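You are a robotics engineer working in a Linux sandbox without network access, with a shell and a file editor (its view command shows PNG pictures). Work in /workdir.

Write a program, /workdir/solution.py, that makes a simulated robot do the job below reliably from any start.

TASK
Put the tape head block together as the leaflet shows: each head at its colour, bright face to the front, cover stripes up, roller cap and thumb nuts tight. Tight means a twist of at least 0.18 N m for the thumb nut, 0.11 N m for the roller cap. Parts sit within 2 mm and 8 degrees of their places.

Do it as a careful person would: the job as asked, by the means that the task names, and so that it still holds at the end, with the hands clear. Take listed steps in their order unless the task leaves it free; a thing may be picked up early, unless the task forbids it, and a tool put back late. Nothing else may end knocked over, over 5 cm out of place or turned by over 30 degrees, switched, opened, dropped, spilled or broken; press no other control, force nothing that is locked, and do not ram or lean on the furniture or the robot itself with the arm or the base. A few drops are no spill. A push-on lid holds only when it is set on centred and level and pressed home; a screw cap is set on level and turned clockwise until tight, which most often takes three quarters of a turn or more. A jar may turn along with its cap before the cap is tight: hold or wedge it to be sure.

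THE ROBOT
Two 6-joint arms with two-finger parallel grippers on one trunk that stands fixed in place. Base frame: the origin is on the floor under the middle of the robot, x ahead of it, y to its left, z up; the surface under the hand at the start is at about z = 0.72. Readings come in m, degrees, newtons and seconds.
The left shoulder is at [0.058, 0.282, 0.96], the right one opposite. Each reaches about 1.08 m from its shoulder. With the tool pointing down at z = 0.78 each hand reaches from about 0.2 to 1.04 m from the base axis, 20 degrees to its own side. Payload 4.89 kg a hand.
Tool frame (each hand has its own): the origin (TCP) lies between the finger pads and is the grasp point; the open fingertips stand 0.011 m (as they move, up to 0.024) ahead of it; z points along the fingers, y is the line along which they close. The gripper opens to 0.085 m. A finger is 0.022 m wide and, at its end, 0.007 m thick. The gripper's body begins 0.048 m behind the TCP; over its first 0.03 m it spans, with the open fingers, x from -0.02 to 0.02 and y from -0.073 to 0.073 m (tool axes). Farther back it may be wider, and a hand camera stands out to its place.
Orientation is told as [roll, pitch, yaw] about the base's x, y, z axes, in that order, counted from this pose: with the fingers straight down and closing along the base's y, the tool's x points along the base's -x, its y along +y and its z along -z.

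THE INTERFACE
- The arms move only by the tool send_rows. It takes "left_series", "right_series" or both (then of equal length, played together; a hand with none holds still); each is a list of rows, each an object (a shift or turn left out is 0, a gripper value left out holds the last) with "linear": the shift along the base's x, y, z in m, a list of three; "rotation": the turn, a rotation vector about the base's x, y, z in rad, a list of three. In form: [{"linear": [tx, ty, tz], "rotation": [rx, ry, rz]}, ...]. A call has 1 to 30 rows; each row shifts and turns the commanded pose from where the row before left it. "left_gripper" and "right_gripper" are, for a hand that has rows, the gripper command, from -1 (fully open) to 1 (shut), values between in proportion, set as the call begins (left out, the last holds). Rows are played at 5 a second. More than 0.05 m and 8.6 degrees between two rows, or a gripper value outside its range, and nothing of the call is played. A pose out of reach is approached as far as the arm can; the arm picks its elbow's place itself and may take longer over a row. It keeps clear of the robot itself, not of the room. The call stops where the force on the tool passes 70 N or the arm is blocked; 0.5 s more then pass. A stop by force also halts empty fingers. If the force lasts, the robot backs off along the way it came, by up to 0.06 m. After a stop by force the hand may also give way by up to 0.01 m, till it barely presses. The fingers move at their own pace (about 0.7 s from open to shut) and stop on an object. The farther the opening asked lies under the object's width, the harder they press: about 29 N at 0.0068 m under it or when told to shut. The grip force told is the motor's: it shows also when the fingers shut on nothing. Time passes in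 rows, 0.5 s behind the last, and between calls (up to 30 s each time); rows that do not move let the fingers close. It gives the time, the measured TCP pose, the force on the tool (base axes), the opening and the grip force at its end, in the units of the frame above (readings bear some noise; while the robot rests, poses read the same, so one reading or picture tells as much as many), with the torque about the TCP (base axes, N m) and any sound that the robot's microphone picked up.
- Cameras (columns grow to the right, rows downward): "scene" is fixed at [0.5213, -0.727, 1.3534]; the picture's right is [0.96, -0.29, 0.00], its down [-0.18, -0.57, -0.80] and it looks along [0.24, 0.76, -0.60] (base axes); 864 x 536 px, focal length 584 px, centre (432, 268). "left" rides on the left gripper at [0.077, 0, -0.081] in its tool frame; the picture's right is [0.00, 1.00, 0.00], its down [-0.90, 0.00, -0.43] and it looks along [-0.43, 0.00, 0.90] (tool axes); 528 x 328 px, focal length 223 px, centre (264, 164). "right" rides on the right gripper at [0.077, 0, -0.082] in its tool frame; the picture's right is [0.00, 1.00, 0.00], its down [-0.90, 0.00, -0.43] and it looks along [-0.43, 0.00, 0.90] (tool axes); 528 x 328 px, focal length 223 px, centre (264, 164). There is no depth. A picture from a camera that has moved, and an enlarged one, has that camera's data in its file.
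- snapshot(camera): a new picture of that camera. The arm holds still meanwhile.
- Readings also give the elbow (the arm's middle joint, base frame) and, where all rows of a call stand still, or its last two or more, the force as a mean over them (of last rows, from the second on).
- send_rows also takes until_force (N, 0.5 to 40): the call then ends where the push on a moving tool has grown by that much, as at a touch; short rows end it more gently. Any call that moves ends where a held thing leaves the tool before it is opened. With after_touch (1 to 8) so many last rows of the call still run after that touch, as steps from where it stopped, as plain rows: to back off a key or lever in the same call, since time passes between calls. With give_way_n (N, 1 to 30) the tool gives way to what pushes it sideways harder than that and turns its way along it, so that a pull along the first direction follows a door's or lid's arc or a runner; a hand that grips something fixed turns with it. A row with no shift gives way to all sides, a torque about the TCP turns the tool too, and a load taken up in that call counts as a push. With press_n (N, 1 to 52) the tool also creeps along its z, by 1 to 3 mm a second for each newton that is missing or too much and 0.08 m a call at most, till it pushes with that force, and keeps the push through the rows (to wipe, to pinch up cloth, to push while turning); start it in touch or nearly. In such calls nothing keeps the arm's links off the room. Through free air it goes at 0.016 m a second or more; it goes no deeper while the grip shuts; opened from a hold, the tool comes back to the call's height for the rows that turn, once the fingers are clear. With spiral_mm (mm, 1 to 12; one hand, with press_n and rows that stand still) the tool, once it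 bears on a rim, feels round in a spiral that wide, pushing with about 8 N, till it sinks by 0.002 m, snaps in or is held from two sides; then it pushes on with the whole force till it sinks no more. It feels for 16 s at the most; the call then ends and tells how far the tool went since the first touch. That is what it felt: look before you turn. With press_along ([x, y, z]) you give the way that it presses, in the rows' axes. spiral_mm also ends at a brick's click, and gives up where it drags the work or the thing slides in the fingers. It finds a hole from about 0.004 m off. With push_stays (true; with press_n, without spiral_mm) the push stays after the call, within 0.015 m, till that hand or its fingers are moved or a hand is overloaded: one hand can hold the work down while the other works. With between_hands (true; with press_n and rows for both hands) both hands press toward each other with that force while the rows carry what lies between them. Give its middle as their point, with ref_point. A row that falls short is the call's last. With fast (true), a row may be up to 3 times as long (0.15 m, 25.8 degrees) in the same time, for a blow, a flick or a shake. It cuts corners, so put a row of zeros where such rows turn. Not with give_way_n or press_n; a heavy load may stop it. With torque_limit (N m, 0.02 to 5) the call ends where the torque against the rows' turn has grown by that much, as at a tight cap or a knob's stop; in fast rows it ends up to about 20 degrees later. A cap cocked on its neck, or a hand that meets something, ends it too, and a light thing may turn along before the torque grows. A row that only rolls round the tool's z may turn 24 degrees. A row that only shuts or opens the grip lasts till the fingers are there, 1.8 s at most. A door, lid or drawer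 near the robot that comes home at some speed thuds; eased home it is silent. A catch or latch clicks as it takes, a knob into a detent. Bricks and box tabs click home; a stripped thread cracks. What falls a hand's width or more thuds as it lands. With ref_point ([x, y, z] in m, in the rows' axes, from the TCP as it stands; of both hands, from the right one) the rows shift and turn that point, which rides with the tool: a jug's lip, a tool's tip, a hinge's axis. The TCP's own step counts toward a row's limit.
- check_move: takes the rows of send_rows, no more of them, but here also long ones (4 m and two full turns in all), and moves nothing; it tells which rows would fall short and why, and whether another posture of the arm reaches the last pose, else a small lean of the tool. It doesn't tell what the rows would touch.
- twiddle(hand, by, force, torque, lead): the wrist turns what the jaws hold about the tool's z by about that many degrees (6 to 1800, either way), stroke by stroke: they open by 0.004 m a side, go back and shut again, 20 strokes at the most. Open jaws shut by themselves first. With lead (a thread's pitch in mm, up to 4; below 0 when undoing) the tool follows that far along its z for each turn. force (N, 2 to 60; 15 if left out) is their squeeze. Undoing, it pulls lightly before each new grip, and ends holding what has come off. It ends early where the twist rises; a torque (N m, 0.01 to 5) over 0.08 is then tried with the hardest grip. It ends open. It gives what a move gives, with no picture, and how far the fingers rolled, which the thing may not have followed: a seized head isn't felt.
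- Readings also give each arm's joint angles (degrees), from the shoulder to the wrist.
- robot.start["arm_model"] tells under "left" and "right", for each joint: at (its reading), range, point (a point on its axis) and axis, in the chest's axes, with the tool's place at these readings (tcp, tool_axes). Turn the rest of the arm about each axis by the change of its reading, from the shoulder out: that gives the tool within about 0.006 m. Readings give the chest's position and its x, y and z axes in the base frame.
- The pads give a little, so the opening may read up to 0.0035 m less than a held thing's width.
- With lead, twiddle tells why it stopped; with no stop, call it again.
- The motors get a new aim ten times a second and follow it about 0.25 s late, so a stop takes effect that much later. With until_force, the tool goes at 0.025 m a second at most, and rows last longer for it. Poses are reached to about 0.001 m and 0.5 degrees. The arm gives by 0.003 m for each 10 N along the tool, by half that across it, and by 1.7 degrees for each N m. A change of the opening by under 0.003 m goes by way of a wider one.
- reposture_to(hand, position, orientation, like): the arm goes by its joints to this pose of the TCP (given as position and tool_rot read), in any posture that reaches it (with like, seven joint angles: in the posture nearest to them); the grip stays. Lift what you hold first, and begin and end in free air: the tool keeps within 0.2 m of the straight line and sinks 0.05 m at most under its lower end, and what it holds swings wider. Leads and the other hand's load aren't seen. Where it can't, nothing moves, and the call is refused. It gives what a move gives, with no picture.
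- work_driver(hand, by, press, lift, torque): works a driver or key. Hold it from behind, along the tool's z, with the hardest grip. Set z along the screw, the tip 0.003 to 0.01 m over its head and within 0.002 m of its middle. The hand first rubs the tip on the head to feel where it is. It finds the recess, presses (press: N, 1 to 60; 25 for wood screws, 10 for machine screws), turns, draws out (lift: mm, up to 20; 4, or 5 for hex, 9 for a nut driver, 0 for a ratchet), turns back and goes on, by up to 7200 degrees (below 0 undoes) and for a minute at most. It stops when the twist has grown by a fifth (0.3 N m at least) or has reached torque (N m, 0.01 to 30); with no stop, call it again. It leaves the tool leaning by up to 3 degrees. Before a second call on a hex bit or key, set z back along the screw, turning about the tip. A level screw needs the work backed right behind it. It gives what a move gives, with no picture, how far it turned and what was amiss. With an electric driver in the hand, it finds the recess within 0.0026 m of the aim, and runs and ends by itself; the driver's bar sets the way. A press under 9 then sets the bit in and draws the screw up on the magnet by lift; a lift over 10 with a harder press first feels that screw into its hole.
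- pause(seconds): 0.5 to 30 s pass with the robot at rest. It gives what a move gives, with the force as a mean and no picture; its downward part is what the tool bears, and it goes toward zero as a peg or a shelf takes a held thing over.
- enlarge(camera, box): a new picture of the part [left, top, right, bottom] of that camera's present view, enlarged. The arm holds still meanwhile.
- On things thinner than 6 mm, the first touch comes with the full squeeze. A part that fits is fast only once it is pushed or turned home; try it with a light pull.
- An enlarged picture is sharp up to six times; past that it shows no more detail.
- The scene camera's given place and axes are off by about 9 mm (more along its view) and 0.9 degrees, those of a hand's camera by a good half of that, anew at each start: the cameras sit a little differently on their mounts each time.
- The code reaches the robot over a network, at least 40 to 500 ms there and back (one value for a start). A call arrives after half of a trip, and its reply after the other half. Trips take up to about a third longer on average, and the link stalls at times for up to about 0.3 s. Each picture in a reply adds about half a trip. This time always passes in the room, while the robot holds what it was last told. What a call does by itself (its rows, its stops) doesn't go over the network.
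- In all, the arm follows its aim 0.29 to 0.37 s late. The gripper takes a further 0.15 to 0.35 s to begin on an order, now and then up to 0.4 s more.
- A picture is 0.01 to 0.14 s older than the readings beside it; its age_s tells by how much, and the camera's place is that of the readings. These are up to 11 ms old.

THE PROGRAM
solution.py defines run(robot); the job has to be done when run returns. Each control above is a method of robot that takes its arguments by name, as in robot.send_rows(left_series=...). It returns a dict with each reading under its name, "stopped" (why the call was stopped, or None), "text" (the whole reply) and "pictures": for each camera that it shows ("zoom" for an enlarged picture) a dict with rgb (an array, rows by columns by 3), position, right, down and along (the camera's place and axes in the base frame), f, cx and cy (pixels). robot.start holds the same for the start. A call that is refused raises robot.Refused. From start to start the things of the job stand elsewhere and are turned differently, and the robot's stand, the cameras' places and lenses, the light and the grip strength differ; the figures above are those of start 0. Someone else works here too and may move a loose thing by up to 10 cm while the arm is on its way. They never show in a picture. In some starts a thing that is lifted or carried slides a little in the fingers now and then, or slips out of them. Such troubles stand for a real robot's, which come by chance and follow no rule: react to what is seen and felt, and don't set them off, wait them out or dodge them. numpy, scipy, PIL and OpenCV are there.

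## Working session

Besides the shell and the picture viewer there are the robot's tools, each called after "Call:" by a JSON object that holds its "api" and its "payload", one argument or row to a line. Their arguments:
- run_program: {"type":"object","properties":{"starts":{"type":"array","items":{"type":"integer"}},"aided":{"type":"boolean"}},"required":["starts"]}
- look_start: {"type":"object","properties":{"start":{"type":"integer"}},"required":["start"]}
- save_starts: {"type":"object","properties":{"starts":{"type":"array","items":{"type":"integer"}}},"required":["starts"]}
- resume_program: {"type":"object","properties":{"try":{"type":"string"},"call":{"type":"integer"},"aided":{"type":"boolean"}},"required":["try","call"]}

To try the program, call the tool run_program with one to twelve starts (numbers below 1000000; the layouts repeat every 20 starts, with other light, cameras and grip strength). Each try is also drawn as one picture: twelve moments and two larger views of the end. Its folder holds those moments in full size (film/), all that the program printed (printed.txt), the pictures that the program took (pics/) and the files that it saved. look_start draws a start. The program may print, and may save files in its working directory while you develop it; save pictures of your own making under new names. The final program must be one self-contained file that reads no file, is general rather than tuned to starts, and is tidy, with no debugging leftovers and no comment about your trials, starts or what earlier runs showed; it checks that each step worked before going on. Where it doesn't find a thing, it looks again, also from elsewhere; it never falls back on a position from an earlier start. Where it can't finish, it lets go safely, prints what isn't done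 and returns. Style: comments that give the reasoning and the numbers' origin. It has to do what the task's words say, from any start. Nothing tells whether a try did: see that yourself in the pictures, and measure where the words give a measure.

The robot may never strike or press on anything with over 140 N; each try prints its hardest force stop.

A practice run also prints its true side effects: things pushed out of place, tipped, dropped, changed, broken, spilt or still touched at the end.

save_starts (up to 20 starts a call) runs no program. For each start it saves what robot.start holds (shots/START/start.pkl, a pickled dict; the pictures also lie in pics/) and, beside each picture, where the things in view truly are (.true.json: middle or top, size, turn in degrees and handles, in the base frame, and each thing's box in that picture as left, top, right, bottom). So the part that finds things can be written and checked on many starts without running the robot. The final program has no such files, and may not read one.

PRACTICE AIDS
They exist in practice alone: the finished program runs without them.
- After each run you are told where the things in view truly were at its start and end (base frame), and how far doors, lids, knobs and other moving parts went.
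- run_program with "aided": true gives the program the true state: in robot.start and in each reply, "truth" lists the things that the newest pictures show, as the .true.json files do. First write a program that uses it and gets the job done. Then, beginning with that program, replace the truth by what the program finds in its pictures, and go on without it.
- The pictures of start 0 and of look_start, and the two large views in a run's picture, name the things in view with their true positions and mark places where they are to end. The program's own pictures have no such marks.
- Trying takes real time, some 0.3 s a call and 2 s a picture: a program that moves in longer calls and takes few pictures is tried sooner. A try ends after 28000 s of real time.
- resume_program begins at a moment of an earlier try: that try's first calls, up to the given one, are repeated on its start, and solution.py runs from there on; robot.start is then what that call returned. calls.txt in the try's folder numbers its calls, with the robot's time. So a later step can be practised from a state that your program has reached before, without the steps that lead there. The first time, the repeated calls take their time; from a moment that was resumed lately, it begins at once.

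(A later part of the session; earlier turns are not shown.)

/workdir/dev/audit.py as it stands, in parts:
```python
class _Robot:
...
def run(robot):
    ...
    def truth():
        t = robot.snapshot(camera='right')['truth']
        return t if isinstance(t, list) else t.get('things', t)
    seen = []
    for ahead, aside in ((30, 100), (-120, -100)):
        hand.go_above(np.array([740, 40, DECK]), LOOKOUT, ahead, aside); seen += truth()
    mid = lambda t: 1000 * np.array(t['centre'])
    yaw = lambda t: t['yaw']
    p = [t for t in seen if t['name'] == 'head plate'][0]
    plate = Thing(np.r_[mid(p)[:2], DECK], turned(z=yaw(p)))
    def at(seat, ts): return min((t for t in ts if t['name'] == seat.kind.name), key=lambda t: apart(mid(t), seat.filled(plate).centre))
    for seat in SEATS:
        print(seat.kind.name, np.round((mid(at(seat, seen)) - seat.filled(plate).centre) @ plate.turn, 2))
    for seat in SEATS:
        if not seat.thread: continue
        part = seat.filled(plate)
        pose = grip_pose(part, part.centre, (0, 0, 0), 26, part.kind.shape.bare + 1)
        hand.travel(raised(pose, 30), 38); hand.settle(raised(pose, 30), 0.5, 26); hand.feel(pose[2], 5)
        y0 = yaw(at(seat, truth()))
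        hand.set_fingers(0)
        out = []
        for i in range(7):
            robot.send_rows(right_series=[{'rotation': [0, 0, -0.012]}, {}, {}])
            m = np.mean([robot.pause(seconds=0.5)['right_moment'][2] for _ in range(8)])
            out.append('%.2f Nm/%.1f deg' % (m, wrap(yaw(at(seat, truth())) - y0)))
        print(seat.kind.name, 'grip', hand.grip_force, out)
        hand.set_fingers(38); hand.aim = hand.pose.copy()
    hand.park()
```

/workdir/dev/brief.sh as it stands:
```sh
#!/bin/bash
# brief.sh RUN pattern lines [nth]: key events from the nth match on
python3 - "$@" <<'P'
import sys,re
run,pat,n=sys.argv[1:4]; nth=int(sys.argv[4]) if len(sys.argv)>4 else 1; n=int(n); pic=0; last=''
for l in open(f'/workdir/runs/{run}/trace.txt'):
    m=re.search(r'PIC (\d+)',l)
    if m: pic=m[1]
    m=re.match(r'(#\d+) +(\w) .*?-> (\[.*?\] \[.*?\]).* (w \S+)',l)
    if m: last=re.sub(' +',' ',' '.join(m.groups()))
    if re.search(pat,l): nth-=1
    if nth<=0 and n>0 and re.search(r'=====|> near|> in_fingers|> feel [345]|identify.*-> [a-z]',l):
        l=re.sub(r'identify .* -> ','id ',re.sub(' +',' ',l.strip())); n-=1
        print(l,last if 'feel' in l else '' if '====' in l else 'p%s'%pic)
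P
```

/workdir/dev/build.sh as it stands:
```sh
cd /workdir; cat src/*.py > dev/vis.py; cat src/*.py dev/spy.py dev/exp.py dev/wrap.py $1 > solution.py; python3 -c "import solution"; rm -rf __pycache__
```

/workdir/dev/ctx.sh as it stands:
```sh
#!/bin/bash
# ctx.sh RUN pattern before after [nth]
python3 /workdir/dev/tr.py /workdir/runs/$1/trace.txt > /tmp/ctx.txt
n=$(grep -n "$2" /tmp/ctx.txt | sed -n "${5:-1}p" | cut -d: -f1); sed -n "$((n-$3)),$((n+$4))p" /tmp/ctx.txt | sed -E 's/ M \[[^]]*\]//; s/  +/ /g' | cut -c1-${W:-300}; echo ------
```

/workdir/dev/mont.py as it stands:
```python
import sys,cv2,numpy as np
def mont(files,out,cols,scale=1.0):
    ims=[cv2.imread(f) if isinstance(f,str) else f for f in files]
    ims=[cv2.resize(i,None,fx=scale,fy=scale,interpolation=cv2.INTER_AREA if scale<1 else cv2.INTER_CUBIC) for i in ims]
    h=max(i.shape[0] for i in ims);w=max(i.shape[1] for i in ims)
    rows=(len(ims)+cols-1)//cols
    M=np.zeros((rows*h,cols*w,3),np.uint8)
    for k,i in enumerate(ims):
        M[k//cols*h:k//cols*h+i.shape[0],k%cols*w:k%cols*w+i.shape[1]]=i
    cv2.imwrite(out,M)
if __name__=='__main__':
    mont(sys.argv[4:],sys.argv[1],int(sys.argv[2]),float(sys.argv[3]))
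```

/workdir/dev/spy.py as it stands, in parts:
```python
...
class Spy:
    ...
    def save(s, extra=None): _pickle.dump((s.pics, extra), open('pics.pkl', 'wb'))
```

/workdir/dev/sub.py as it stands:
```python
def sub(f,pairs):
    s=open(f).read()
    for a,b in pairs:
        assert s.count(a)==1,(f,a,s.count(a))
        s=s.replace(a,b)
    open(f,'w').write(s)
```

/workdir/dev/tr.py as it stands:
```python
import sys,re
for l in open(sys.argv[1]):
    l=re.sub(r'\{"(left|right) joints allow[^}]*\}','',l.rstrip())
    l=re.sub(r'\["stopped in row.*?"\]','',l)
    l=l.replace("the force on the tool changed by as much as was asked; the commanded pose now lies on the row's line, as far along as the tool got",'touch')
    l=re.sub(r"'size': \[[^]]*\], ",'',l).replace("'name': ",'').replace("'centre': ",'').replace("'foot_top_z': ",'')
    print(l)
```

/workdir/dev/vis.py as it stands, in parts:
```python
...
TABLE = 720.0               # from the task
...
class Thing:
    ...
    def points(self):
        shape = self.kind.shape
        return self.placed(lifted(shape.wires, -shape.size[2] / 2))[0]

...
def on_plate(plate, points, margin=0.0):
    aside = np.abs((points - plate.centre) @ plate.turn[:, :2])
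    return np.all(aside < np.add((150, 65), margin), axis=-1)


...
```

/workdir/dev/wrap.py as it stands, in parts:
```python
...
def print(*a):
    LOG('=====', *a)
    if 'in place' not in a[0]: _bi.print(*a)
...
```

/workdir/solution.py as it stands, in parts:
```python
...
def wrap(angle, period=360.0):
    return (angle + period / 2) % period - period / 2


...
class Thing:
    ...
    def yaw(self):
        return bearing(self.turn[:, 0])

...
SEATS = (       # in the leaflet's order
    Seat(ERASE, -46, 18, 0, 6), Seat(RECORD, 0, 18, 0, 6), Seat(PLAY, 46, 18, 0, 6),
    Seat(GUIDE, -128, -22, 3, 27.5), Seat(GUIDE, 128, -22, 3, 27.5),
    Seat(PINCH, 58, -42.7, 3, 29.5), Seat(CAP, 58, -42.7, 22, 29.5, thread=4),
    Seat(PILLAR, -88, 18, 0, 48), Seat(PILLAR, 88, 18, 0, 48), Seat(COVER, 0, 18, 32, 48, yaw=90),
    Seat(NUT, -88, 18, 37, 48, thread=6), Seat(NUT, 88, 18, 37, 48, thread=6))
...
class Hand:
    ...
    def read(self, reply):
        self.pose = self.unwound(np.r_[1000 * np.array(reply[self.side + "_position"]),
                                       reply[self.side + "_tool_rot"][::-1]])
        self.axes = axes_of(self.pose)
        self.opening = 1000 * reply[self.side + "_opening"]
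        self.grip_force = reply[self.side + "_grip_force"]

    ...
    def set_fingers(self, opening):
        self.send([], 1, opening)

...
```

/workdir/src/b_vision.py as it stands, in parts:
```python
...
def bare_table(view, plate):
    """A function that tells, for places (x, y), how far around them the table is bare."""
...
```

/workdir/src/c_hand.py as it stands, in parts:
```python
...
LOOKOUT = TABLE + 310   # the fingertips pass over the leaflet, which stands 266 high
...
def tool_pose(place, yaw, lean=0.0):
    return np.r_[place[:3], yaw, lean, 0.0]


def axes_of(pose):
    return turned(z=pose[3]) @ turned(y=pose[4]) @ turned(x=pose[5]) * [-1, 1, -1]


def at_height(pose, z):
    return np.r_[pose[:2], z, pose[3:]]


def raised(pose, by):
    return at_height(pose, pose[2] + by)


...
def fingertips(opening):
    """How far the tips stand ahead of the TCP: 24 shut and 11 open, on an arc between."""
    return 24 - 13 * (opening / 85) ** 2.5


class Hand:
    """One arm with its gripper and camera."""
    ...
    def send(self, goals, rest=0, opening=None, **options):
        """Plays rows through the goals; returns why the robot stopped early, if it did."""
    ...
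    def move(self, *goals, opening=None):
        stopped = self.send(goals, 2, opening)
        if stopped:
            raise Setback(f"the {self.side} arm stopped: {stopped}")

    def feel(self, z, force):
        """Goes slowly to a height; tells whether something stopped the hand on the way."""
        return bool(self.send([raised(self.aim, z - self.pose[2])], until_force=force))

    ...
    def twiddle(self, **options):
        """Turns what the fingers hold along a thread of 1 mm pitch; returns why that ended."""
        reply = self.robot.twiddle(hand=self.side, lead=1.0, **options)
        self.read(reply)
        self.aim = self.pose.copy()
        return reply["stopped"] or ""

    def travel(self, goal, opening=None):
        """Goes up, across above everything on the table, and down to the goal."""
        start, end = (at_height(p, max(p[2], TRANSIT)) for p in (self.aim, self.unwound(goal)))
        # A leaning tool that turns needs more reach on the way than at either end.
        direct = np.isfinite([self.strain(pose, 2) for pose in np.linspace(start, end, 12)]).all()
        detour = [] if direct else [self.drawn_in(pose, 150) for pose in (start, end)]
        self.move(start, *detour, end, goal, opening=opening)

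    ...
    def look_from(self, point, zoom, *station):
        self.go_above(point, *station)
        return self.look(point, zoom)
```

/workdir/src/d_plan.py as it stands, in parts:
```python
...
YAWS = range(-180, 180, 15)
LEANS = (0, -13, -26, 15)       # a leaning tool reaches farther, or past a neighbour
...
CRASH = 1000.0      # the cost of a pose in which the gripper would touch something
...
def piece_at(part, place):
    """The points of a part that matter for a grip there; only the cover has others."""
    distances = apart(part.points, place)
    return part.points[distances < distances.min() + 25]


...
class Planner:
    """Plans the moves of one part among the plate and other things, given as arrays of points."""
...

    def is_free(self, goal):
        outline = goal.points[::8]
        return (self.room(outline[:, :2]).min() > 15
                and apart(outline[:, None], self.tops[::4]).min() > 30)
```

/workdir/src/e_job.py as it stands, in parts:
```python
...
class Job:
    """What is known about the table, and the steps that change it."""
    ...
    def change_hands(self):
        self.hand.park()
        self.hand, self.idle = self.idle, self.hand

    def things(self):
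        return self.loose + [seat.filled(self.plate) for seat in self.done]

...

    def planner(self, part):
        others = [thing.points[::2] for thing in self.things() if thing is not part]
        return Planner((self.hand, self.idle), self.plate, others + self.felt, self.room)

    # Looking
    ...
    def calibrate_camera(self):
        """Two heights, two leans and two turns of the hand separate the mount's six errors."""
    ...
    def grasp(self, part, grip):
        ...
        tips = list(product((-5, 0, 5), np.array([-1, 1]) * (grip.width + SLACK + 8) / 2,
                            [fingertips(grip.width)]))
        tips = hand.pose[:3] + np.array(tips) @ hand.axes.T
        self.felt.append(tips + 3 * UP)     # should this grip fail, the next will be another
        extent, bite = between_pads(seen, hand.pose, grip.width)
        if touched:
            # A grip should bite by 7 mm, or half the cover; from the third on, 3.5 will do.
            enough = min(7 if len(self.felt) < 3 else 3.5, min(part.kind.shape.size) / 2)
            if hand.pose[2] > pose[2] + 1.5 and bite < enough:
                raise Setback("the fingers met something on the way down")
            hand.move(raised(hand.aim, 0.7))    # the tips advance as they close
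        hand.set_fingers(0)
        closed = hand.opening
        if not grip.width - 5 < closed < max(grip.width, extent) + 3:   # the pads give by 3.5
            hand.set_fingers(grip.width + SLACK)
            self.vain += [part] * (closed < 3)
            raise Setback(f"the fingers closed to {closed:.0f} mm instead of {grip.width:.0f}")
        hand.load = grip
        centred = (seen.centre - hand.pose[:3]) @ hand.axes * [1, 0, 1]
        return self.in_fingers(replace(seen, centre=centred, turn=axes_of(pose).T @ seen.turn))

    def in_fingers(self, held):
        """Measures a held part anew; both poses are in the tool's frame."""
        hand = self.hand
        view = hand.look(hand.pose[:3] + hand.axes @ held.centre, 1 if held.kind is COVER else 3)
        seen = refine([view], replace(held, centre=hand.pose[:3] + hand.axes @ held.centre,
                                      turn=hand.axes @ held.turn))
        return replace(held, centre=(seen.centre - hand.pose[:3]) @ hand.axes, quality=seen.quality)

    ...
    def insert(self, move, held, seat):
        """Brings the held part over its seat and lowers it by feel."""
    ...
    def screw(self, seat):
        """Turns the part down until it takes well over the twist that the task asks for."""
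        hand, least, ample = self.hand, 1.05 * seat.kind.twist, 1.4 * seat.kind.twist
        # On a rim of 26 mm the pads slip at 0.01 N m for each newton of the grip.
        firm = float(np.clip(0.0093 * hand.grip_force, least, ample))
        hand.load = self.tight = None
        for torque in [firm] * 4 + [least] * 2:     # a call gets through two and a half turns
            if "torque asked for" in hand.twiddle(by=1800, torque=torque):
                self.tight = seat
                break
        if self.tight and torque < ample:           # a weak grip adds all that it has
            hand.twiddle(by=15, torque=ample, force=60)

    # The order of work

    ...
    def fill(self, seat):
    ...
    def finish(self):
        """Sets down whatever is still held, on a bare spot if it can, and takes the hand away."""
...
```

```bash
cd /workdir && for s in 018_start604 018_start600 018_start601 019_start616 019_start731 018_start610; do echo $s; grep -B1 twiddle runs/$s/calls.txt | awk '{ if ($4=="twiddle") printf "%s:%.0f ", $1, $2-t; if ($1=="--") printf "| "; t=$2 } END {print ""}'; done
python3 - <<'E'
s=open('dev/audit.py').read()
i=s.index("        out = []"); j=s.index("        hand.set_fingers(38)")
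s=s[:i]+'''        print(seat.kind.name, 'grip', hand.grip_force, 'opening', hand.opening)
        def turn(deg, n, **k):
            r = robot.send_rows(right_series=[{'rotation': [0, 0, np.radians(deg)]}] * n, **k)
            print('  ', deg * n, k, 'hand %.1f' % r['right_tool_rot'][2], 'part %.0f' % wrap(yaw(at(seat, truth())) - y0), 'M', r['right_moment'][2], 'grip', r['right_grip_force'], str(r['stopped'])[:90])
        turn(-1, 20, torque_limit=seat.kind.twist)
        turn(3, 25)
        for t in (0.05, 0.08, 0.11, 0.14, 0.18, 0.22, 0.26): turn(-1, 30, torque_limit=t)
'''+s[j:]
s=s.replace("    for seat in SEATS:\n        print(seat.kind.name, np.round","    for seat in ():\n        print(seat.kind.name, np.round")
open('dev/audit.py','w').write(s)
E
cat src/*.py dev/audit.py > solution.py
```

```text
018_start604
269:69 270:44 271:2 272:2 273:2 274:2 | 289:14 | 389:66 390:67 391:47 | 412:68 413:66 414:37 
018_start600
268:18 269:2 270:2 271:2 272:2 273:2 | 286:66 287:38 | 472:65 473:63 474:36 475:16 | 812:65 813:64 814:36 815:14 
018_start601
276:66 277:46 | 368:66 369:62 370:35 371:14 | 393:66 394:62 395:35 396:14 
019_start616
292:64 293:45 | 438:66 439:62 440:35 441:14 | 465:66 466:62 467:34 468:14 
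019_start731
261:67 262:47 | 382:68 383:65 384:36 385:14 | 409:68 410:65 411:37 412:14 
018_start610
378:65 379:47 | 817:65 818:63 819:35 820:15 | 860:64 861:62 862:36 863:14 
```

Call:
{"api": "resume_program", "payload": {
  "try": "018_start604",
  "call": 421,
  "aided": true
}}

```text
start 604: the program ran to its end; ended at 1328 s after 85 calls; force stops 0; side effects: none; picture: runs/021_start604/film.png
truly, at the start (base frame, m): head plate middle [0.769, 0.084, 0.758], turned 140.0 degrees; erase head middle [0.866, 0.339, 0.743], turned -89.0 degrees; record head middle [0.864, 0.479, 0.743], turned -89.0 degrees; playback head middle [0.865, 0.409, 0.743], turned -89.0 degrees; guide roller middle [0.799, 0.465, 0.741], turned -123.0 degrees; spacer pillar middle [0.945, -0.196, 0.736], turned -133.0 degrees; guide roller middle [0.79, 0.413, 0.741], turned -89.0 degrees; spacer pillar middle [0.724, -0.316, 0.736], turned 65.0 degrees; pinch roller middle [0.791, 0.34, 0.739], turned -89.0 degrees; head cover middle [0.894, -0.21, 0.744], turned -90.0 degrees; thumb nut middle [0.786, -0.184, 0.737], turned -47.0 degrees; thumb nut middle [0.78, -0.24, 0.737], turned -90.0 degrees; roller cap middle [0.833, -0.28, 0.737], turned -90.0 degrees; head parts board middle [0.825, 0.409, 0.725], turned -89.0 degrees; head parts board middle [0.838, -0.21, 0.731], turned -90.0 degrees
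truly, at the end (base frame, m): head plate middle [0.767, 0.083, 0.758], turned 141.0 degrees; erase head middle [0.791, 0.04, 0.761], turned 141.0 degrees; record head middle [0.756, 0.069, 0.761], turned 140.0 degrees; playback head middle [0.72, 0.099, 0.761], turned 140.0 degrees; guide roller middle [0.683, 0.181, 0.762], turned -166.0 degrees; spacer pillar middle [0.824, 0.013, 0.764], turned -131.0 degrees; guide roller middle [0.88, 0.019, 0.762], turned -118.0 degrees; spacer pillar middle [0.688, 0.125, 0.764], turned 101.0 degrees; pinch roller middle [0.75, 0.153, 0.76], turned -59.0 degrees; head cover middle [0.755, 0.07, 0.782], turned 140.0 degrees; thumb nut middle [0.824, 0.014, 0.792], turned -60.0 degrees; thumb nut middle [0.688, 0.125, 0.792], turned -73.0 degrees; roller cap middle [0.75, 0.153, 0.777], turned -74.0 degrees
ip 41.5 stopped in row 4 (right hand): the torque grew by the amount asked; the commanded pose is 
thumb nut grip 41.8 opening 25.6
   -20 {'torque_limit': 0.18} hand -0.6 part 1 M -0.22 grip 41.6 stopped in row 3 (right hand): the torque grew by the amount asked; the commanded pose is 
   75 {} hand 74.8 part 76 M -0.01 grip 41.6 None
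   -30 {'torque_limit': 0.05} hand 45.1 part 46 M 0.0 grip 42.0 None
   -30 {'torque_limit': 0.08} hand 14.8 part 16 M 0.08 grip 41.5 None
   -30 {'torque_limit': 0.11} hand 5.0 part 7 M -0.04 grip 41.8 stopped in row 11 (right hand): the torque grew by the amount asked; the commanded pose is
   -30 {'torque_limit': 0.14} hand 4.4 part 6 M -0.18 grip 41.6 stopped in row 3 (right hand): the torque grew by the amount asked; the commanded pose is 
   -30 {'torque_limit': 0.18} hand 3.2 part 5 M -0.17 grip 41.8 stopped in row 4 (right hand): the torque grew by the amount asked; the commanded pose is 
   -30 {'torque_limit': 0.22} hand 0.7 part 3 M -0.14 grip 41.6 stopped in row 4 (right hand): the torque grew by the amount asked; the commanded pose is 
   -30 {'torque_limit': 0.26} hand -14.2 part -1 M -0.05 grip 41.4 stopped in row 17 (right hand): the torque grew by the amount asked; the commanded pose is
thumb nut grip 41.5 opening 24.7
   -20 {'torque_limit': 0.18} hand -0.6 part -1 M -0.23 grip 42.0 stopped in row 3 (right hand): the torque grew by the amount asked; the commanded pose is 
   75 {} hand 74.6 part 74 M -0.04 grip 41.9 None
   -30 {'torque_limit': 0.05} hand 44.6 part 44 M 0.03 grip 41.1 None
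   -30 {'torque_limit': 0.08} hand 15.1 part 14 M -0.02 grip 41.6 stopped in row 30 (right hand): the torque grew by the amount asked; the commanded pose is
   -30 {'torque_limit': 0.11} hand 13.7 part 13 M -0.1 grip 41.3 stopped in row 3 (right hand): the torque grew by the amount asked; the commanded pose is 
   -30 {'torque_limit': 0.14} hand 10.8 part 10 M -0.04 grip 41.7 stopped in row 5 (right hand): the torque grew by the amount asked; the commanded pose is 
   -30 {'torque_limit': 0.18} hand 7.1 part 6 M -0.08 grip 41.7 stopped in row 5 (right hand): the torque grew by the amount asked; the commanded pose is 
   -30 {'torque_limit': 0.22} hand 4.0 part 3 M -0.09 grip 41.8 stopped in row 4 (right hand): the torque grew by the amount asked; the commanded pose is 
   -30 {'torque_limit': 0.26} hand 1.1 part 0 M -0.17 grip 41.8 stopped in row 5 (right hand): the torque grew by the amount asked; the commanded pose is
```

```bash
cd /workdir && head -11 runs/021_start604/printed.txt | cut -c1-130; cat > solution.py <<'E'
import numpy as np
def run(robot):
    r = robot.start
    h = min(('left', 'right'), key=lambda s: r[s + '_position'][2])
    def show(r): print(h, r[h + '_position'], r[h + '_tool_rot'], r[h + '_opening'], r[h + '_grip_force'], r[h + '_ft_force'], r[h + '_joint angles'], [l for l in r['text'].split('\n') if not l.startswith(('left_', 'right_', 'chest', 'time'))])
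    show(r)
    t = robot.snapshot(camera=h)['truth']
    print([(x['name'], x['centre'], x['tilt']) for x in (t if isinstance(t, list) else t['things']) if 'cap' in x['name']])
    show(robot.twiddle(hand=h, lead=1.0, by=1800, torque=0.154))
E
```

```text
roller cap grip 42.1 opening 25.5
   -20 {'torque_limit': 0.11} hand -0.8 part -1 M -0.15 grip 42.2 stopped in row 3 (right hand): the torque grew by the amount ask
   75 {} hand 74.4 part 74 M -0.03 grip 41.9 None
   -30 {'torque_limit': 0.05} hand 44.8 part 43 M 0.02 grip 41.4 None
   -30 {'torque_limit': 0.08} hand 14.9 part 13 M 0.11 grip 42.0 None
   -30 {'torque_limit': 0.11} hand 0.0 part -1 M -0.01 grip 41.8 stopped in row 16 (right hand): the torque grew by the amount ask
   -30 {'torque_limit': 0.14} hand -0.5 part -1 M -0.18 grip 41.4 stopped in row 3 (right hand): the torque grew by the amount ask
   -30 {'torque_limit': 0.18} hand -1.7 part -3 M -0.17 grip 42.1 stopped in row 4 (right hand): the torque grew by the amount ask
   -30 {'torque_limit': 0.22} hand -6.5 part -7 M -0.15 grip 41.9 stopped in row 8 (right hand): the torque grew by the amount ask
   -30 {'torque_limit': 0.26} hand -7.2 part -7 M -0.15 grip 41.5 stopped in row 4 (right hand): the torque grew by the amount ask
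thumb nut grip 41.8 opening 25.6
```

Call:
{"api": "resume_program", "payload": {
  "try": "018_start600",
  "call": 268,
  "aided": true
}}

```text
start 600: the program ran to its end; ended at 486 s after 2 calls; force stops 0; side effects: none; picture: runs/022_start600/film.png
truly, at the start (base frame, m): head plate middle [0.742, 0.045, 0.758], turned 13.0 degrees; erase head middle [0.802, 0.275, 0.743], turned -93.0 degrees; record head middle [0.81, 0.415, 0.743], turned -93.0 degrees; playback head middle [0.806, 0.345, 0.743], turned -93.0 degrees; guide roller middle [0.735, 0.419, 0.741], turned -93.0 degrees; spacer pillar middle [0.765, -0.118, 0.736], turned 37.0 degrees; guide roller middle [0.731, 0.354, 0.741], turned -93.0 degrees; spacer pillar middle [0.933, -0.148, 0.736], turned -91.0 degrees; pinch roller middle [0.727, 0.281, 0.739], turned -93.0 degrees; head cover middle [0.833, -0.296, 0.744], turned -105.0 degrees; thumb nut middle [0.721, -0.206, 0.737], turned 135.0 degrees; thumb nut middle [0.716, -0.296, 0.737], turned -105.0 degrees; roller cap middle [0.756, -0.348, 0.737], turned -105.0 degrees; head parts board middle [0.779, -0.282, 0.731], turned -105.0 degrees; head parts board middle [0.766, 0.347, 0.725], turned -93.0 degrees
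truly, at the end (base frame, m): head plate middle [0.742, 0.045, 0.758], turned 13.0 degrees; erase head middle [0.693, 0.052, 0.761], turned 13.0 degrees; record head middle [0.738, 0.062, 0.761], turned 13.0 degrees; playback head middle [0.783, 0.072, 0.761], turned 13.0 degrees; guide roller middle [0.871, 0.052, 0.762], turned -123.0 degrees; spacer pillar middle [0.765, -0.118, 0.736], turned 37.0 degrees; guide roller middle [0.622, -0.006, 0.762], turned -104.0 degrees; spacer pillar middle [0.933, -0.148, 0.736], turned -91.0 degrees; pinch roller middle [0.808, 0.016, 0.76], turned -154.0 degrees; head cover middle [0.833, -0.296, 0.744], turned -105.0 degrees; thumb nut middle [0.721, -0.206, 0.737], turned 135.0 degrees; thumb nut middle [0.716, -0.296, 0.737], turned -105.0 degrees; roller cap middle [0.808, 0.016, 0.781], turned -122.0 degrees; head block leaflet middle [1.085, 0.049, 0.853], turned -89.0 degrees; head parts board middle [0.779, -0.282, 0.731], turned -105.0 degrees; head parts board middle [0.766, 0.347, 0.725], turned -93.0 degrees
right [0.8056, 0.0166, 0.8116] [-1.2, 0.2, 38.7] 0.0 20.5 [-0.2, -0.4, 0.7] [21.8, 62.2, 0.0, 43.4, 105.8, 91.2, -16.9] ['fingers rolled: 28.0', 'strokes: 1', 'stopped: the grip shut on nothing']
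[('roller cap', [0.808, 0.016, 0.781], 0)]
right [0.8056, 0.0166, 0.8116] [-1.2, 0.2, 38.7] 0.0 20.1 [0.5, 0.4, -0.6] [21.8, 62.2, 0.0, 43.4, 105.8, 91.2, -16.9] ['fingers rolled: 0.0', 'strokes: 0', 'stopped: the jaws are shut, and hold nothing']
```

Call:
{"api": "resume_program", "payload": {
  "try": "018_start604",
  "call": 270,
  "aided": true
}}

```text
start 604: the program ran to its end; ended at 551 s after 2 calls; force stops 0; side effects: hb cap is still touched; picture: runs/023_start604/film.png
truly, at the start (base frame, m): head plate middle [0.769, 0.084, 0.758], turned 140.0 degrees; erase head middle [0.866, 0.339, 0.743], turned -89.0 degrees; record head middle [0.864, 0.479, 0.743], turned -89.0 degrees; playback head middle [0.865, 0.409, 0.743], turned -89.0 degrees; guide roller middle [0.799, 0.465, 0.741], turned -123.0 degrees; spacer pillar middle [0.945, -0.196, 0.736], turned -133.0 degrees; guide roller middle [0.79, 0.413, 0.741], turned -89.0 degrees; spacer pillar middle [0.724, -0.316, 0.736], turned 65.0 degrees; pinch roller middle [0.791, 0.34, 0.739], turned -89.0 degrees; head cover middle [0.894, -0.21, 0.744], turned -90.0 degrees; thumb nut middle [0.786, -0.184, 0.737], turned -47.0 degrees; thumb nut middle [0.78, -0.24, 0.737], turned -90.0 degrees; roller cap middle [0.833, -0.28, 0.737], turned -90.0 degrees; head parts board middle [0.825, 0.409, 0.725], turned -89.0 degrees; head parts board middle [0.838, -0.21, 0.731], turned -90.0 degrees
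truly, at the end (base frame, m): head plate middle [0.769, 0.084, 0.758], turned 140.0 degrees; erase head middle [0.792, 0.04, 0.761], turned 140.0 degrees; record head middle [0.757, 0.07, 0.761], turned 140.0 degrees; playback head middle [0.721, 0.1, 0.761], turned 140.0 degrees; guide roller middle [0.684, 0.183, 0.762], turned -167.0 degrees; spacer pillar middle [0.945, -0.196, 0.736], turned -133.0 degrees; guide roller middle [0.881, 0.019, 0.762], turned -119.0 degrees; spacer pillar middle [0.724, -0.316, 0.736], turned 65.0 degrees; pinch roller middle [0.751, 0.154, 0.76], turned -59.0 degrees; head cover middle [0.894, -0.21, 0.744], turned -90.0 degrees; roller cap middle [0.752, 0.154, 0.777], turned -32.0 degrees; head parts board middle [0.825, 0.409, 0.725], turned -89.0 degrees; yellow jack plug middle [0.958, 0.439, 0.727], turned 180.0 degrees; head parts board middle [0.838, -0.21, 0.731], turned -90.0 degrees; yellow jack plug middle [0.993, 0.439, 0.727], turned 180.0 degrees; head block leaflet middle [1.146, 0.13, 0.853], turned -86.0 degrees
right [0.7498, 0.1556, 0.8078] [-1.3, 0.4, 60.3] 0.0001 33.7 [0.6, 0.3, 0.0] [31.6, 70.3, 0.0, 27.7, 98.2, 91.3, -28.7] ['fingers rolled: 360.0', 'strokes: 3', 'stopped: the grip shut on nothing']
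[('roller cap', [0.752, 0.154, 0.777], 0)]
right [0.7498, 0.1556, 0.8078] [-1.3, 0.4, 60.3] 0.0001 33.6 [0.6, 0.3, 0.4] [31.6, 70.3, 0.0, 27.7, 98.2, 91.3, -28.7] ['fingers rolled: 0.0', 'strokes: 0', 'stopped: the jaws are shut, and hold nothing']
```

```bash
cd /workdir; grep -h 'identify head cover.*-> head' runs/01[2-7]*/trace.txt | grep -o 'tilt [0-9]* q[0-9.]*' | awk '{k=($2>90)?"flipped":"up"; n[k]++; if($2>90) print} END {for(k in n) print k,n[k]}'; W=200 bash dev/ctx.sh 017_start507 'head cover: the fingers met' 9 0 1; grep -l 'Stopped' runs/014*/printed.txt | while read f; do echo $f $(grep Stopped $f); done; cat dev/ld8.py; cat dev/ids.py
```

```text
tilt 145 q0.55
tilt 180 q0.77
up 206
flipped 2
#629 PIC 243 left [54.0, 0.0, 347.0, 182.0]
#630 L 9r [-150. -100. 0.] -> [ 585.2 -13.3 1026.9] [0.1, 0.1, -0.1] F [-0.41, -0.37, 0.03] w 85.2/0 t 1357.0 
#631 PIC 244 left [119.0, 86.0, 413.0, 268.0]
 > identify head cover at [707. -10. 746.] -> head cover [722.5 -18.6 722.6] yaw 91.2 tilt 0 q0.83
#632 L 11r [ 138.7 -8.5 -242.1] {'left_gripper': -0.224} -> [725. -18.7 783.8] [1.1, 15.0, 0.0] F [0.11, -0.3, -0.48] w 52.2/0 t 1374.7 cpu 14.2 
#633 PIC 245 left [0.0, 0.0, 528.0, 328.0]
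 > near [0.01 0.01 0. ] yaw 0.1 q0.86
#634 L 1r [ 0. 0. -40.9] {'until_force': 5} -> [725.1 -20. 763.8] [1.1, 15.0, 0.1] F [1.4, -1.4, 1.0] w 52.2/0 t 1376.9 STOP stopped in row 1 (left hand): touch 
 > feel 5 True 20.9
===== head cover: the fingers met something on the way down
------
runs/014_start402/printed.txt Stopped: a head cover is nowhere to be seen.
runs/014_start404/printed.txt Stopped: the head cover does not go into its seat.
runs/014_start405/printed.txt Stopped: the head cover does not go into its seat.
runs/014_start407/printed.txt Stopped: the spacer pillar does not go into its seat.
runs/014_start408/printed.txt Stopped: no way was found to bring the thumb nut to its seat.
import sys,pickle,cv2,numpy as np,functools
sys.path.insert(0,'/workdir/dev')
from vis import *
from mont import mont
from ids import events
np.set_printoptions(suppress=True, precision=2, linewidth=200)
@functools.lru_cache(4)
def load(run): return pickle.load(open('/workdir/runs/%s/pics.pkl'%run,'rb'))
def view(run,i):
    L,ex=load(run); p=dict(L[i]); bgr=cv2.imdecode(np.frombuffer(p['png'],np.uint8),1); p['rgb']=bgr[:,:,::-1]
    v=View(p,Lens(*ex[p['hand']])); v.bgr=bgr; return v
def draw(v,*things,txt=''):
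    a=v.bgr.copy()
    for t in things:
        if t is None: continue
        for x,y in v.project(t.placed(t.edges(v))[0]): cv2.circle(a,(int(round(x)),int(round(y))),1,(0,255,0),-1)
    cv2.putText(a,txt,(4,20),0,0.7,(0,255,0),2); return a
def T(t): return None if t is None else '%s %s yaw %.1f %s q%.2f' % (t.kind.name if t.kind else 'plate', np.round(t.centre, 1), t.yaw, 'tilt %.0f' % t.tilt if t.kind else '', t.quality)
KIND={k.name:k for k in KINDS}
"""lists identify events of runs: run, pics, kind, around, result"""
import re,glob,sys
def events(pat):
    out=[]
    for f in sorted(glob.glob('/workdir/runs/%s/trace.txt'%pat)):
        pics=[]; plate=None
        for l in open(f):
            m=re.match(r'#\d+ PIC (\d+)',l)
            if m: pics.append(int(m[1]))
            m=re.match(r'  > (calibrate|measure_plate) plate \[(.*?)\] yaw (\S+)',l)
            if m: plate=([float(x) for x in m[2].split()],float(m[3]))
            m=re.match(r'  > identify (.*?) at \[(.*?)\] -> (.*)',l)
            if m: out.append((f.split('/')[-2],pics[-2:],m[1],[float(x) for x in m[2].split()],m[3],plate))
    return out
if __name__=='__main__':
    for e in events(sys.argv[1]):
        if e[4]!='None' and (len(sys.argv)<3 or sys.argv[2] in e[2]): print(*e[:2],e[4])
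```

```bash
cd /workdir && grep -H 'identify head cover.*tilt 1[0-9][0-9] ' runs/01[2-7]*/trace.txt; bash dev/brief.sh 014_start407 'pillar: the fingers' 10 1; grep measure_plate runs/014_start407/trace.txt | tail -1;  grep measure_plate runs/017_start505/trace.txt | tail -1
cat > dev/drag.py <<'E'


class _Robot:
    def __init__(s, r):
        s._r = r; s.start = dict(r.pause(seconds=0.5))
        s.start['pictures'] = {c: r.snapshot(camera=c)['pictures'][c] for c in ('left', 'right')}
    def __getattr__(s, n): return getattr(s._r, n)

def run(robot):
    robot = _Robot(robot); hand = Hand(robot, 'left')
    def truth():
        t = robot.snapshot(camera='left')['truth']
        return [(x['centre'], x['yaw'], x['tilt']) for x in (t if isinstance(t, list) else t['things']) if x['name'] in ('head cover', 'head plate')]
    for n in (3, 6, 12):
        c = 1000 * np.array(truth()[-1][0]); print(truth())
        pose = tool_pose(c + [0, -8, 2 + 24], 0)
        hand.travel(raised(pose, 30), 0); print(hand.feel(pose[2] - 5, 3), hand.pose)
        print(n, hand.send([hand.aim + [0, -4 * i, 0, 0, 0, 0] for i in (0, 0, 1, 2, 3, 4, 5, 6, 7)], press_n=n, press_along=[0, 0, -1]), hand.pose)
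        hand.move(raised(hand.aim, 100))
    print(truth())
E
cat src/*.py dev/drag.py > solution.py
```

```text
runs/013_start304/trace.txt:  > identify head cover at [1068.   20.  746.] -> head cover [1073.9   22.5  737. ] yaw 3.6 tilt 145 q0.55
runs/013_start304/trace.txt:  > identify head cover at [581.   4. 746.] -> head cover [583.5  -1.  729.3] yaw 0.0 tilt 180 q0.77
===== spacer pillar: the fingers met something on the way down 
> id spacer pillar [565.9 -1. 719.5] yaw 82.4 tilt 90 q0.62 p185
> id spacer pillar [896.6 349.3 729.6] yaw -0.0 tilt 90 q0.60 p260
> id spacer pillar [861.9 348.9 729.2] yaw 0.2 tilt 90 q0.63 p262
> id spacer pillar [896.7 348.6 728.3] yaw -31.8 tilt 81 q0.62 p264
> id spacer pillar [568.8 1.7 728.9] yaw 83.0 tilt 90 q0.85 p275
> near [0.53 0.01 0. ] yaw -0.2 q0.91 p276
> feel 5 True 23.2 #576 L [569.8 1.1 771.9] [-7.1, -0.2, 0.2] w 26.6/0
===== spacer pillar: the fingers met something on the way down 
> id spacer pillar [568.7 1.7 728.4] yaw 83.0 tilt 90 q0.91 p289
  > measure_plate plate [721.2  76.3 748. ] yaw -176.9  q1.00
  > measure_plate plate [ 766.3 -112.7  748. ] yaw 10.4  q1.00
```

Call:
{"api": "resume_program", "payload": {
  "try": "017_start507",
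  "call": 631,
  "aided": true
}}

```text
start 507: the program ran to its end; ended at 1385 s after 22 calls; force stops 0; side effects: none; picture: runs/024_start507/film.png
truly, at the start (base frame, m): head plate middle [0.721, 0.076, 0.758], turned -177.0 degrees; erase head middle [0.785, 0.235, 0.743], turned -86.0 degrees; record head middle [0.775, 0.375, 0.743], turned -86.0 degrees; playback head middle [0.768, 0.306, 0.743], turned 142.0 degrees; guide roller middle [0.7, 0.369, 0.741], turned -86.0 degrees; spacer pillar middle [0.602, -0.063, 0.736], turned 60.0 degrees; guide roller middle [0.705, 0.304, 0.741], turned -86.0 degrees; spacer pillar middle [0.702, -0.239, 0.746], turned -99.0 degrees; pinch roller middle [0.71, 0.232, 0.739], turned -86.0 degrees; head cover middle [0.771, -0.326, 0.744], turned -91.0 degrees; thumb nut middle [0.658, -0.283, 0.737], turned -91.0 degrees; thumb nut middle [0.657, -0.353, 0.737], turned -91.0 degrees; roller cap middle [0.693, -0.393, 0.737], turned -94.0 degrees; head parts board middle [0.74, 0.302, 0.725], turned -86.0 degrees; head parts board middle [0.715, -0.325, 0.731], turned -91.0 degrees; yellow jack plug middle [0.858, 0.34, 0.727], turned -180.0 degrees
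truly, at the end (base frame, m): head plate middle [0.721, 0.077, 0.758], turned -177.0 degrees; erase head middle [0.768, 0.062, 0.761], turned -177.0 degrees; record head middle [0.721, 0.058, 0.761], turned -177.0 degrees; playback head middle [0.676, 0.055, 0.761], turned -177.0 degrees; guide roller middle [0.591, 0.091, 0.762], turned -118.0 degrees; spacer pillar middle [0.809, 0.063, 0.764], turned 71.0 degrees; guide roller middle [0.847, 0.106, 0.762], turned -96.0 degrees; spacer pillar middle [0.634, 0.054, 0.764], turned -47.0 degrees; pinch roller middle [0.66, 0.116, 0.76], turned -144.0 degrees; head cover middle [0.726, -0.097, 0.722], turned 0.0 degrees; thumb nut middle [0.659, -0.283, 0.737], turned -91.0 degrees; thumb nut middle [0.657, -0.353, 0.737], turned -91.0 degrees; roller cap middle [0.693, -0.392, 0.737], turned -95.0 degrees; head parts board middle [0.716, -0.324, 0.731], turned -91.0 degrees; head block leaflet middle [1.048, 0.03, 0.853], turned -92.0 degrees; head parts board middle [0.74, 0.302, 0.725], turned -86.0 degrees
[([0.721, 0.077, 0.758], -177.0, 0), ([0.722, -0.019, 0.722], 1.0, 0)]
True [ 7.230e+02 -2.480e+01  7.489e+02  1.000e-01  0.000e+00 -1.000e-01]
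3 False [ 7.228e+02 -5.280e+01  7.487e+02  1.000e-01  0.000e+00  0.000e+00]
[([0.721, 0.077, 0.758], -177.0, 0), ([0.723, -0.044, 0.722], 4.0, 0)]
True [ 7.201e+02 -5.090e+01  7.487e+02  1.000e-01  0.000e+00 -1.000e-01]
6 False [ 7.209e+02 -7.740e+01  7.488e+02 -3.000e-01  0.000e+00  1.000e-01]
[([0.721, 0.077, 0.758], -177.0, 0), ([0.724, -0.07, 0.722], 1.0, 0)]
True [ 7.223e+02 -8.130e+01  7.488e+02  2.000e-01  0.000e+00  0.000e+00]
12 False [ 7.234e+02 -1.080e+02  7.487e+02  2.000e-01 -1.000e-01  1.000e-01]
[([0.721, 0.077, 0.758], -177.0, 0), ([0.726, -0.097, 0.722], 0.0, 0)]
```

```bash
cd /workdir && python3 - <<'E'
import sys; sys.path.insert(0,'dev')
from sub import sub
sub('src/d_plan.py',[("""    def is_free(self, goal):
""",'''    def stroke(self, part):
        """The ends of a stroke with which shut fingers draw a part away from the plate, or None."""
        x, y, _ = (part.centre - self.plate.centre) @ self.plate.turn
        away = self.plate.turn @ [x - np.clip(x, -85, 85), y, 0]    # 85: half its length less width
        top, strokes = at_height(part.centre, piece_at(part, part.centre)[:, 2].max()), []
        for yaw, lean in product(YAWS, LEANS):
            start = tool_pose(top, yaw, lean)
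            start[:3] -= fingertips(0) * axes_of(start)[:, 2]
            way = np.linspace(start, start + np.r_[30 * away / np.linalg.norm(away), 0, 0, 0], 3)
            strokes.append((sum(self.cost(self.hands[0], pose, 0) for pose in way), way[::2]))
        cost, ends = min(strokes, key=lambda stroke: stroke[0])
        return ends if cost < CRASH and on_plate(self.plate, part.points, 20).any() else None

    def is_free(self, goal):
''')])
sub('src/e_job.py',[("""            if hand.pose[2] > pose[2] + 1.5 and bite < enough:
""","""            if hand.pose[2] > pose[2] + 1.5 and bite < enough:
                if len(self.felt) >= 3:
                    self.draw_clear(seen)
"""),
('''    def in_fingers(self, held):
''','''    def draw_clear(self, part):
        """Draws a part that lies too near the plate's edge or fixtures into the open."""
        hand, ends = self.hand, self.planner(part, wary=False).stroke(part)
        if ends is None:
            return
        hand.travel(raised(ends[0], 35), 0)
        if hand.feel(ends[0][2] - 8, 3):
            hand.move(raised(hand.aim, -1.5))   # the arm's give turns this into about 5 N
            hand.send([hand.aim + ends[1] - ends[0]], until_force=10)
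            self.felt = []

    def in_fingers(self, held):
'''),
('''    def planner(self, part):
        others = [thing.points[::2] for thing in self.things() if thing is not part]
        return Planner((self.hand, self.idle), self.plate, others + self.felt, self.room)
''','''    def planner(self, part, wary=True):
        """A planner for this part; a wary one also keeps off the places where grips failed."""
        others = [thing.points[::2] for thing in self.things() if thing is not part]
        others += self.felt if wary else []
        return Planner((self.hand, self.idle), self.plate, others, self.room)
'''),
('''        hand, least, ample = self.hand, 1.05 * seat.kind.twist, 1.4 * seat.kind.twist
        # On a rim of 26 mm the pads slip at 0.01 N m for each newton of the grip.
''','''        # The wrist's torque readings scatter by 0.03 N m, so twice that is an ample margin.
        hand, least, ample = self.hand, seat.kind.twist + 0.01, seat.kind.twist + 0.07
        # On a rim of 26 mm the pads slip at 0.01 N m for each newton of the grip.
'''),
('''                self.tight = seat
                break
''','''                self.tight = seat
                break
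            if hand.opening < 6:    # the part stays on its thread and is gripped anew
                print(f"{seat.kind.name}: the fingers have slid off it")
                break
''')])
E
cat > dev/exp.py <<'E'

class _Robot:
    def __init__(s, r):
        s._r = r; s.start = dict(r.pause(seconds=0.5))
        s.start['pictures'] = {c: r.snapshot(camera=c)['pictures'][c] for c in ('left', 'right')}
    def __getattr__(s, n): return getattr(s._r, n)

def experiment(robot):
    """Takes the job up in the middle: _DONE seats are filled; fills _TODO."""
    job = Job(_Robot(robot))
    if job.hand.pose[0] < job.idle.pose[0]: job.hand, job.idle = job.idle, job.hand
    lost = job.hand.pose.copy()
    try:
        job.hand.set_fingers(max(job.hand.opening, 38))
        for _ in range(2):
            job.change_hands(); job.hand.set_fingers(85); job.calibrate_camera()
        job.room = bare_table(job.hand.look_from(np.array([560, 0, TABLE]), 1, LOOKOUT), job.plate)
        job.done = [SEATS[i] for i in _DONE]
        for i in _TODO: job.fill(SEATS[i])
        _after(job, robot)
    except (Stuck, Setback) as e: print('Stopped', e)
    finally: robot.save({h.side: (h.lens.offset, h.lens.error, h.lens.white) for h in (job.hand, job.idle)})
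    job.finish()
def _after(job, robot): pass
E
echo '_DONE, _TODO = [0,1,2,3,4,5,7,8], [9]' > /tmp/x.py; sh dev/build.sh /tmp/x.py; W=150 bash dev/ctx.sh 017_start505 'head cover: the fingers met' 7 0 2;  W=150 bash dev/ctx.sh 014_start407 'pillar: the fingers met' 7 0 1; grep '=====' runs/014_start407/trace.txt | head -14
```

```text
 > identify head cover at [766. -52. 774.] -> head cover [773.4 -51.3 749.8] yaw 97.6 tilt 0 q0.79
#612 R 9r [ 130.1 1.5 -214.3] {'right_gripper': -0.224} -> [772.2 -48.6 818.4] [7.8, 14.7, -0.1] F [0.38, 0.42, -0.45] w 52.0/0 t 1333.1 cpu 13.8 
#613 PIC 243 right [0.0, 0.0, 528.0, 328.0]
 > near [-0.14 0.2 0. ] yaw 0.0 q0.92
#614 R 3r [ 3.7 -2.2 -2.7] -> [776.4 -51.1 815.7] [7.4, 15.3, 0.1] F [-0.04, 0.07, 0.02] w 52.0/0 t 1334.8 
#615 R 2r [ 0. 0. -45.] {'until_force': 5} -> [777.2 -51.5 794. ] [7.4, 15.4, 0.0] F [-0.3, 0.5, 1.8] w 52.0/0 t 1336.7 STOP stopped in row 2 (right h
 > feel 5 True 23.3
===== head cover: the fingers met something on the way down
------
 > identify spacer pillar at [564. -5. 746.] -> spacer pillar [565.2 1.2 728.4] yaw 82.7 tilt 90 q0.73
#403 R 10r [ -29.2 -94.2 -236.3] {'right_gripper': 0.388} -> [567.7 2.4 794.1] [-7.3, -0.1, -0.2] F [0.29, 0.03, 0.06] w 26.1/0 t 875.7 cpu 2.2 
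#404 PIC 172 right [174.0, 114.0, 350.0, 224.0]
 > near [0.7 0.31 0. ] yaw 0.2 q0.86
#405 R 3r [-1.7 -0.9 -0.4] -> [565.5 1.2 793.6] [-7.3, 0.1, 0.3] F [-0.16, -0.24, -0.16] w 26.1/0 t 877.7 
#406 R 1r [ 0. 0. -44.9] {'until_force': 5} -> [565.1 0.2 771.7] [-7.3, 0.1, 0.3] F [-0.8, 0.4, 0.8] w 26.1/0 t 879.9 STOP stopped in row 1 (right han
 > feel 5 True 23.0
===== spacer pillar: the fingers met something on the way down
------
===== erase head: in place
===== record head: the part has shifted in the fingers
===== record head: the part stays 6 mm above its seat
===== record head: in place
===== playback head: in place
===== guide roller: in place
===== guide roller: INJECTED drop
===== guide roller: in place
===== pinch roller: in place
===== roller cap: in place and tight
===== spacer pillar: INJECTED drop
===== spacer pillar: the part is no longer where it was
===== spacer pillar: the fingers met something on the way down
===== spacer pillar: the fingers met something on the way down
```

Call:
{"api": "resume_program", "payload": {
  "try": "017_start507",
  "call": 631,
  "aided": true
}}

```text
start 507: the program crashed; ended at 1358 s after 4 calls; force stops 0; side effects: none; picture: runs/025_start507/film.png
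truly, at the start (base frame, m): head plate middle [0.721, 0.076, 0.758], turned -177.0 degrees; erase head middle [0.785, 0.235, 0.743], turned -86.0 degrees; record head middle [0.775, 0.375, 0.743], turned -86.0 degrees; playback head middle [0.768, 0.306, 0.743], turned 142.0 degrees; guide roller middle [0.7, 0.369, 0.741], turned -86.0 degrees; spacer pillar middle [0.602, -0.063, 0.736], turned 60.0 degrees; guide roller middle [0.705, 0.304, 0.741], turned -86.0 degrees; spacer pillar middle [0.702, -0.239, 0.746], turned -99.0 degrees; pinch roller middle [0.71, 0.232, 0.739], turned -86.0 degrees; head cover middle [0.771, -0.326, 0.744], turned -91.0 degrees; thumb nut middle [0.658, -0.283, 0.737], turned -91.0 degrees; thumb nut middle [0.657, -0.353, 0.737], turned -91.0 degrees; roller cap middle [0.693, -0.393, 0.737], turned -94.0 degrees; head parts board middle [0.74, 0.302, 0.725], turned -86.0 degrees; head parts board middle [0.715, -0.325, 0.731], turned -91.0 degrees; yellow jack plug middle [0.858, 0.34, 0.727], turned -180.0 degrees
truly, at the end (base frame, m): head plate middle [0.721, 0.077, 0.758], turned -177.0 degrees; erase head middle [0.768, 0.062, 0.761], turned -177.0 degrees; record head middle [0.721, 0.058, 0.761], turned -177.0 degrees; playback head middle [0.676, 0.055, 0.761], turned -177.0 degrees; guide roller middle [0.591, 0.091, 0.762], turned -118.0 degrees; spacer pillar middle [0.809, 0.063, 0.764], turned 71.0 degrees; guide roller middle [0.847, 0.106, 0.762], turned -96.0 degrees; spacer pillar middle [0.634, 0.054, 0.764], turned -47.0 degrees; pinch roller middle [0.66, 0.116, 0.76], turned -144.0 degrees; head cover middle [0.722, -0.019, 0.722], turned 1.0 degrees; thumb nut middle [0.659, -0.283, 0.737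], turned -91.0 degrees; thumb nut middle [0.657, -0.353, 0.737], turned -91.0 degrees; roller cap middle [0.693, -0.392, 0.737], turned -95.0 degrees; head parts board middle [0.716, -0.324, 0.731], turned -91.0 degrees
Traceback (most recent call last):
  File "solution.py", line 1531, in run
    if robot.start['time_s'] > 0: return experiment(robot)
                                         ~~~~~~~~~~^^^^^^^
  File "solution.py", line 1486, in experiment
    job.hand.set_fingers(max(job.hand.opening, 38))
    ~~~~~~~~~~~~~~~~~~~~^^^^^^^^^^^^^^^^^^^^^^^^^^^
  File "solution.py", line 799, in set_fingers
    self.send([], 1, opening)
    ~~~~~~~~~^^^^^^^^^^^^^^^^
  File "solution.py", line 775, in send
    reply = self.robot.send_rows(**{self.side + "_series": rows[:30]}, **options)
  File "solution.py", line 1452, in g
    try: r = f(**k)
             ~^^^^^
Refused: -1.0047058823529413 is not a number from -1 to 1
```

```bash
cd /workdir && sed -i 's/job.hand.set_fingers(max(job.hand.opening, 38))/job.hand.set_fingers(np.clip(job.hand.opening, 38, 85))/' dev/exp.py && sh dev/build.sh /tmp/x.py
```

```text
(no output)
```

Call:
{"api": "resume_program", "payload": {
  "try": "017_start507",
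  "call": 631,
  "aided": true
}}

```text
start 507: the program ran to its end; ended at 1842 s after 140 calls; force stops 0; side effects: none; picture: runs/026_start507/film.png
truly, at the start (base frame, m): head plate middle [0.721, 0.076, 0.758], turned -177.0 degrees; erase head middle [0.785, 0.235, 0.743], turned -86.0 degrees; record head middle [0.775, 0.375, 0.743], turned -86.0 degrees; playback head middle [0.768, 0.306, 0.743], turned 142.0 degrees; guide roller middle [0.7, 0.369, 0.741], turned -86.0 degrees; spacer pillar middle [0.602, -0.063, 0.736], turned 60.0 degrees; guide roller middle [0.705, 0.304, 0.741], turned -86.0 degrees; spacer pillar middle [0.702, -0.239, 0.746], turned -99.0 degrees; pinch roller middle [0.71, 0.232, 0.739], turned -86.0 degrees; head cover middle [0.771, -0.326, 0.744], turned -91.0 degrees; thumb nut middle [0.658, -0.283, 0.737], turned -91.0 degrees; thumb nut middle [0.657, -0.353, 0.737], turned -91.0 degrees; roller cap middle [0.693, -0.393, 0.737], turned -94.0 degrees; head parts board middle [0.74, 0.302, 0.725], turned -86.0 degrees; head parts board middle [0.715, -0.325, 0.731], turned -91.0 degrees; yellow jack plug middle [0.858, 0.34, 0.727], turned -180.0 degrees
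truly, at the end (base frame, m): head plate middle [0.721, 0.077, 0.758], turned -177.0 degrees; erase head middle [0.768, 0.062, 0.761], turned -177.0 degrees; record head middle [0.721, 0.058, 0.761], turned -177.0 degrees; playback head middle [0.676, 0.055, 0.761], turned -177.0 degrees; guide roller middle [0.591, 0.091, 0.762], turned -118.0 degrees; spacer pillar middle [0.809, 0.063, 0.764], turned 71.0 degrees; guide roller middle [0.847, 0.106, 0.762], turned -96.0 degrees; spacer pillar middle [0.634, 0.054, 0.764], turned -47.0 degrees; pinch roller middle [0.66, 0.116, 0.76], turned -144.0 degrees; head cover middle [0.722, 0.058, 0.782], turned 3.0 degrees; thumb nut middle [0.659, -0.283, 0.737], turned -91.0 degrees; thumb nut middle [0.657, -0.353, 0.737], turned -91.0 degrees; roller cap middle [0.693, -0.392, 0.737], turned -95.0 degrees; head parts board middle [0.716, -0.324, 0.731], turned -91.0 degrees; head parts board middle [0.74, 0.302, 0.725], turned -86.0 degrees
head cover: the fingers met something on the way down
head cover: the fingers met something on the way down
head cover: the fingers met something on the way down
```

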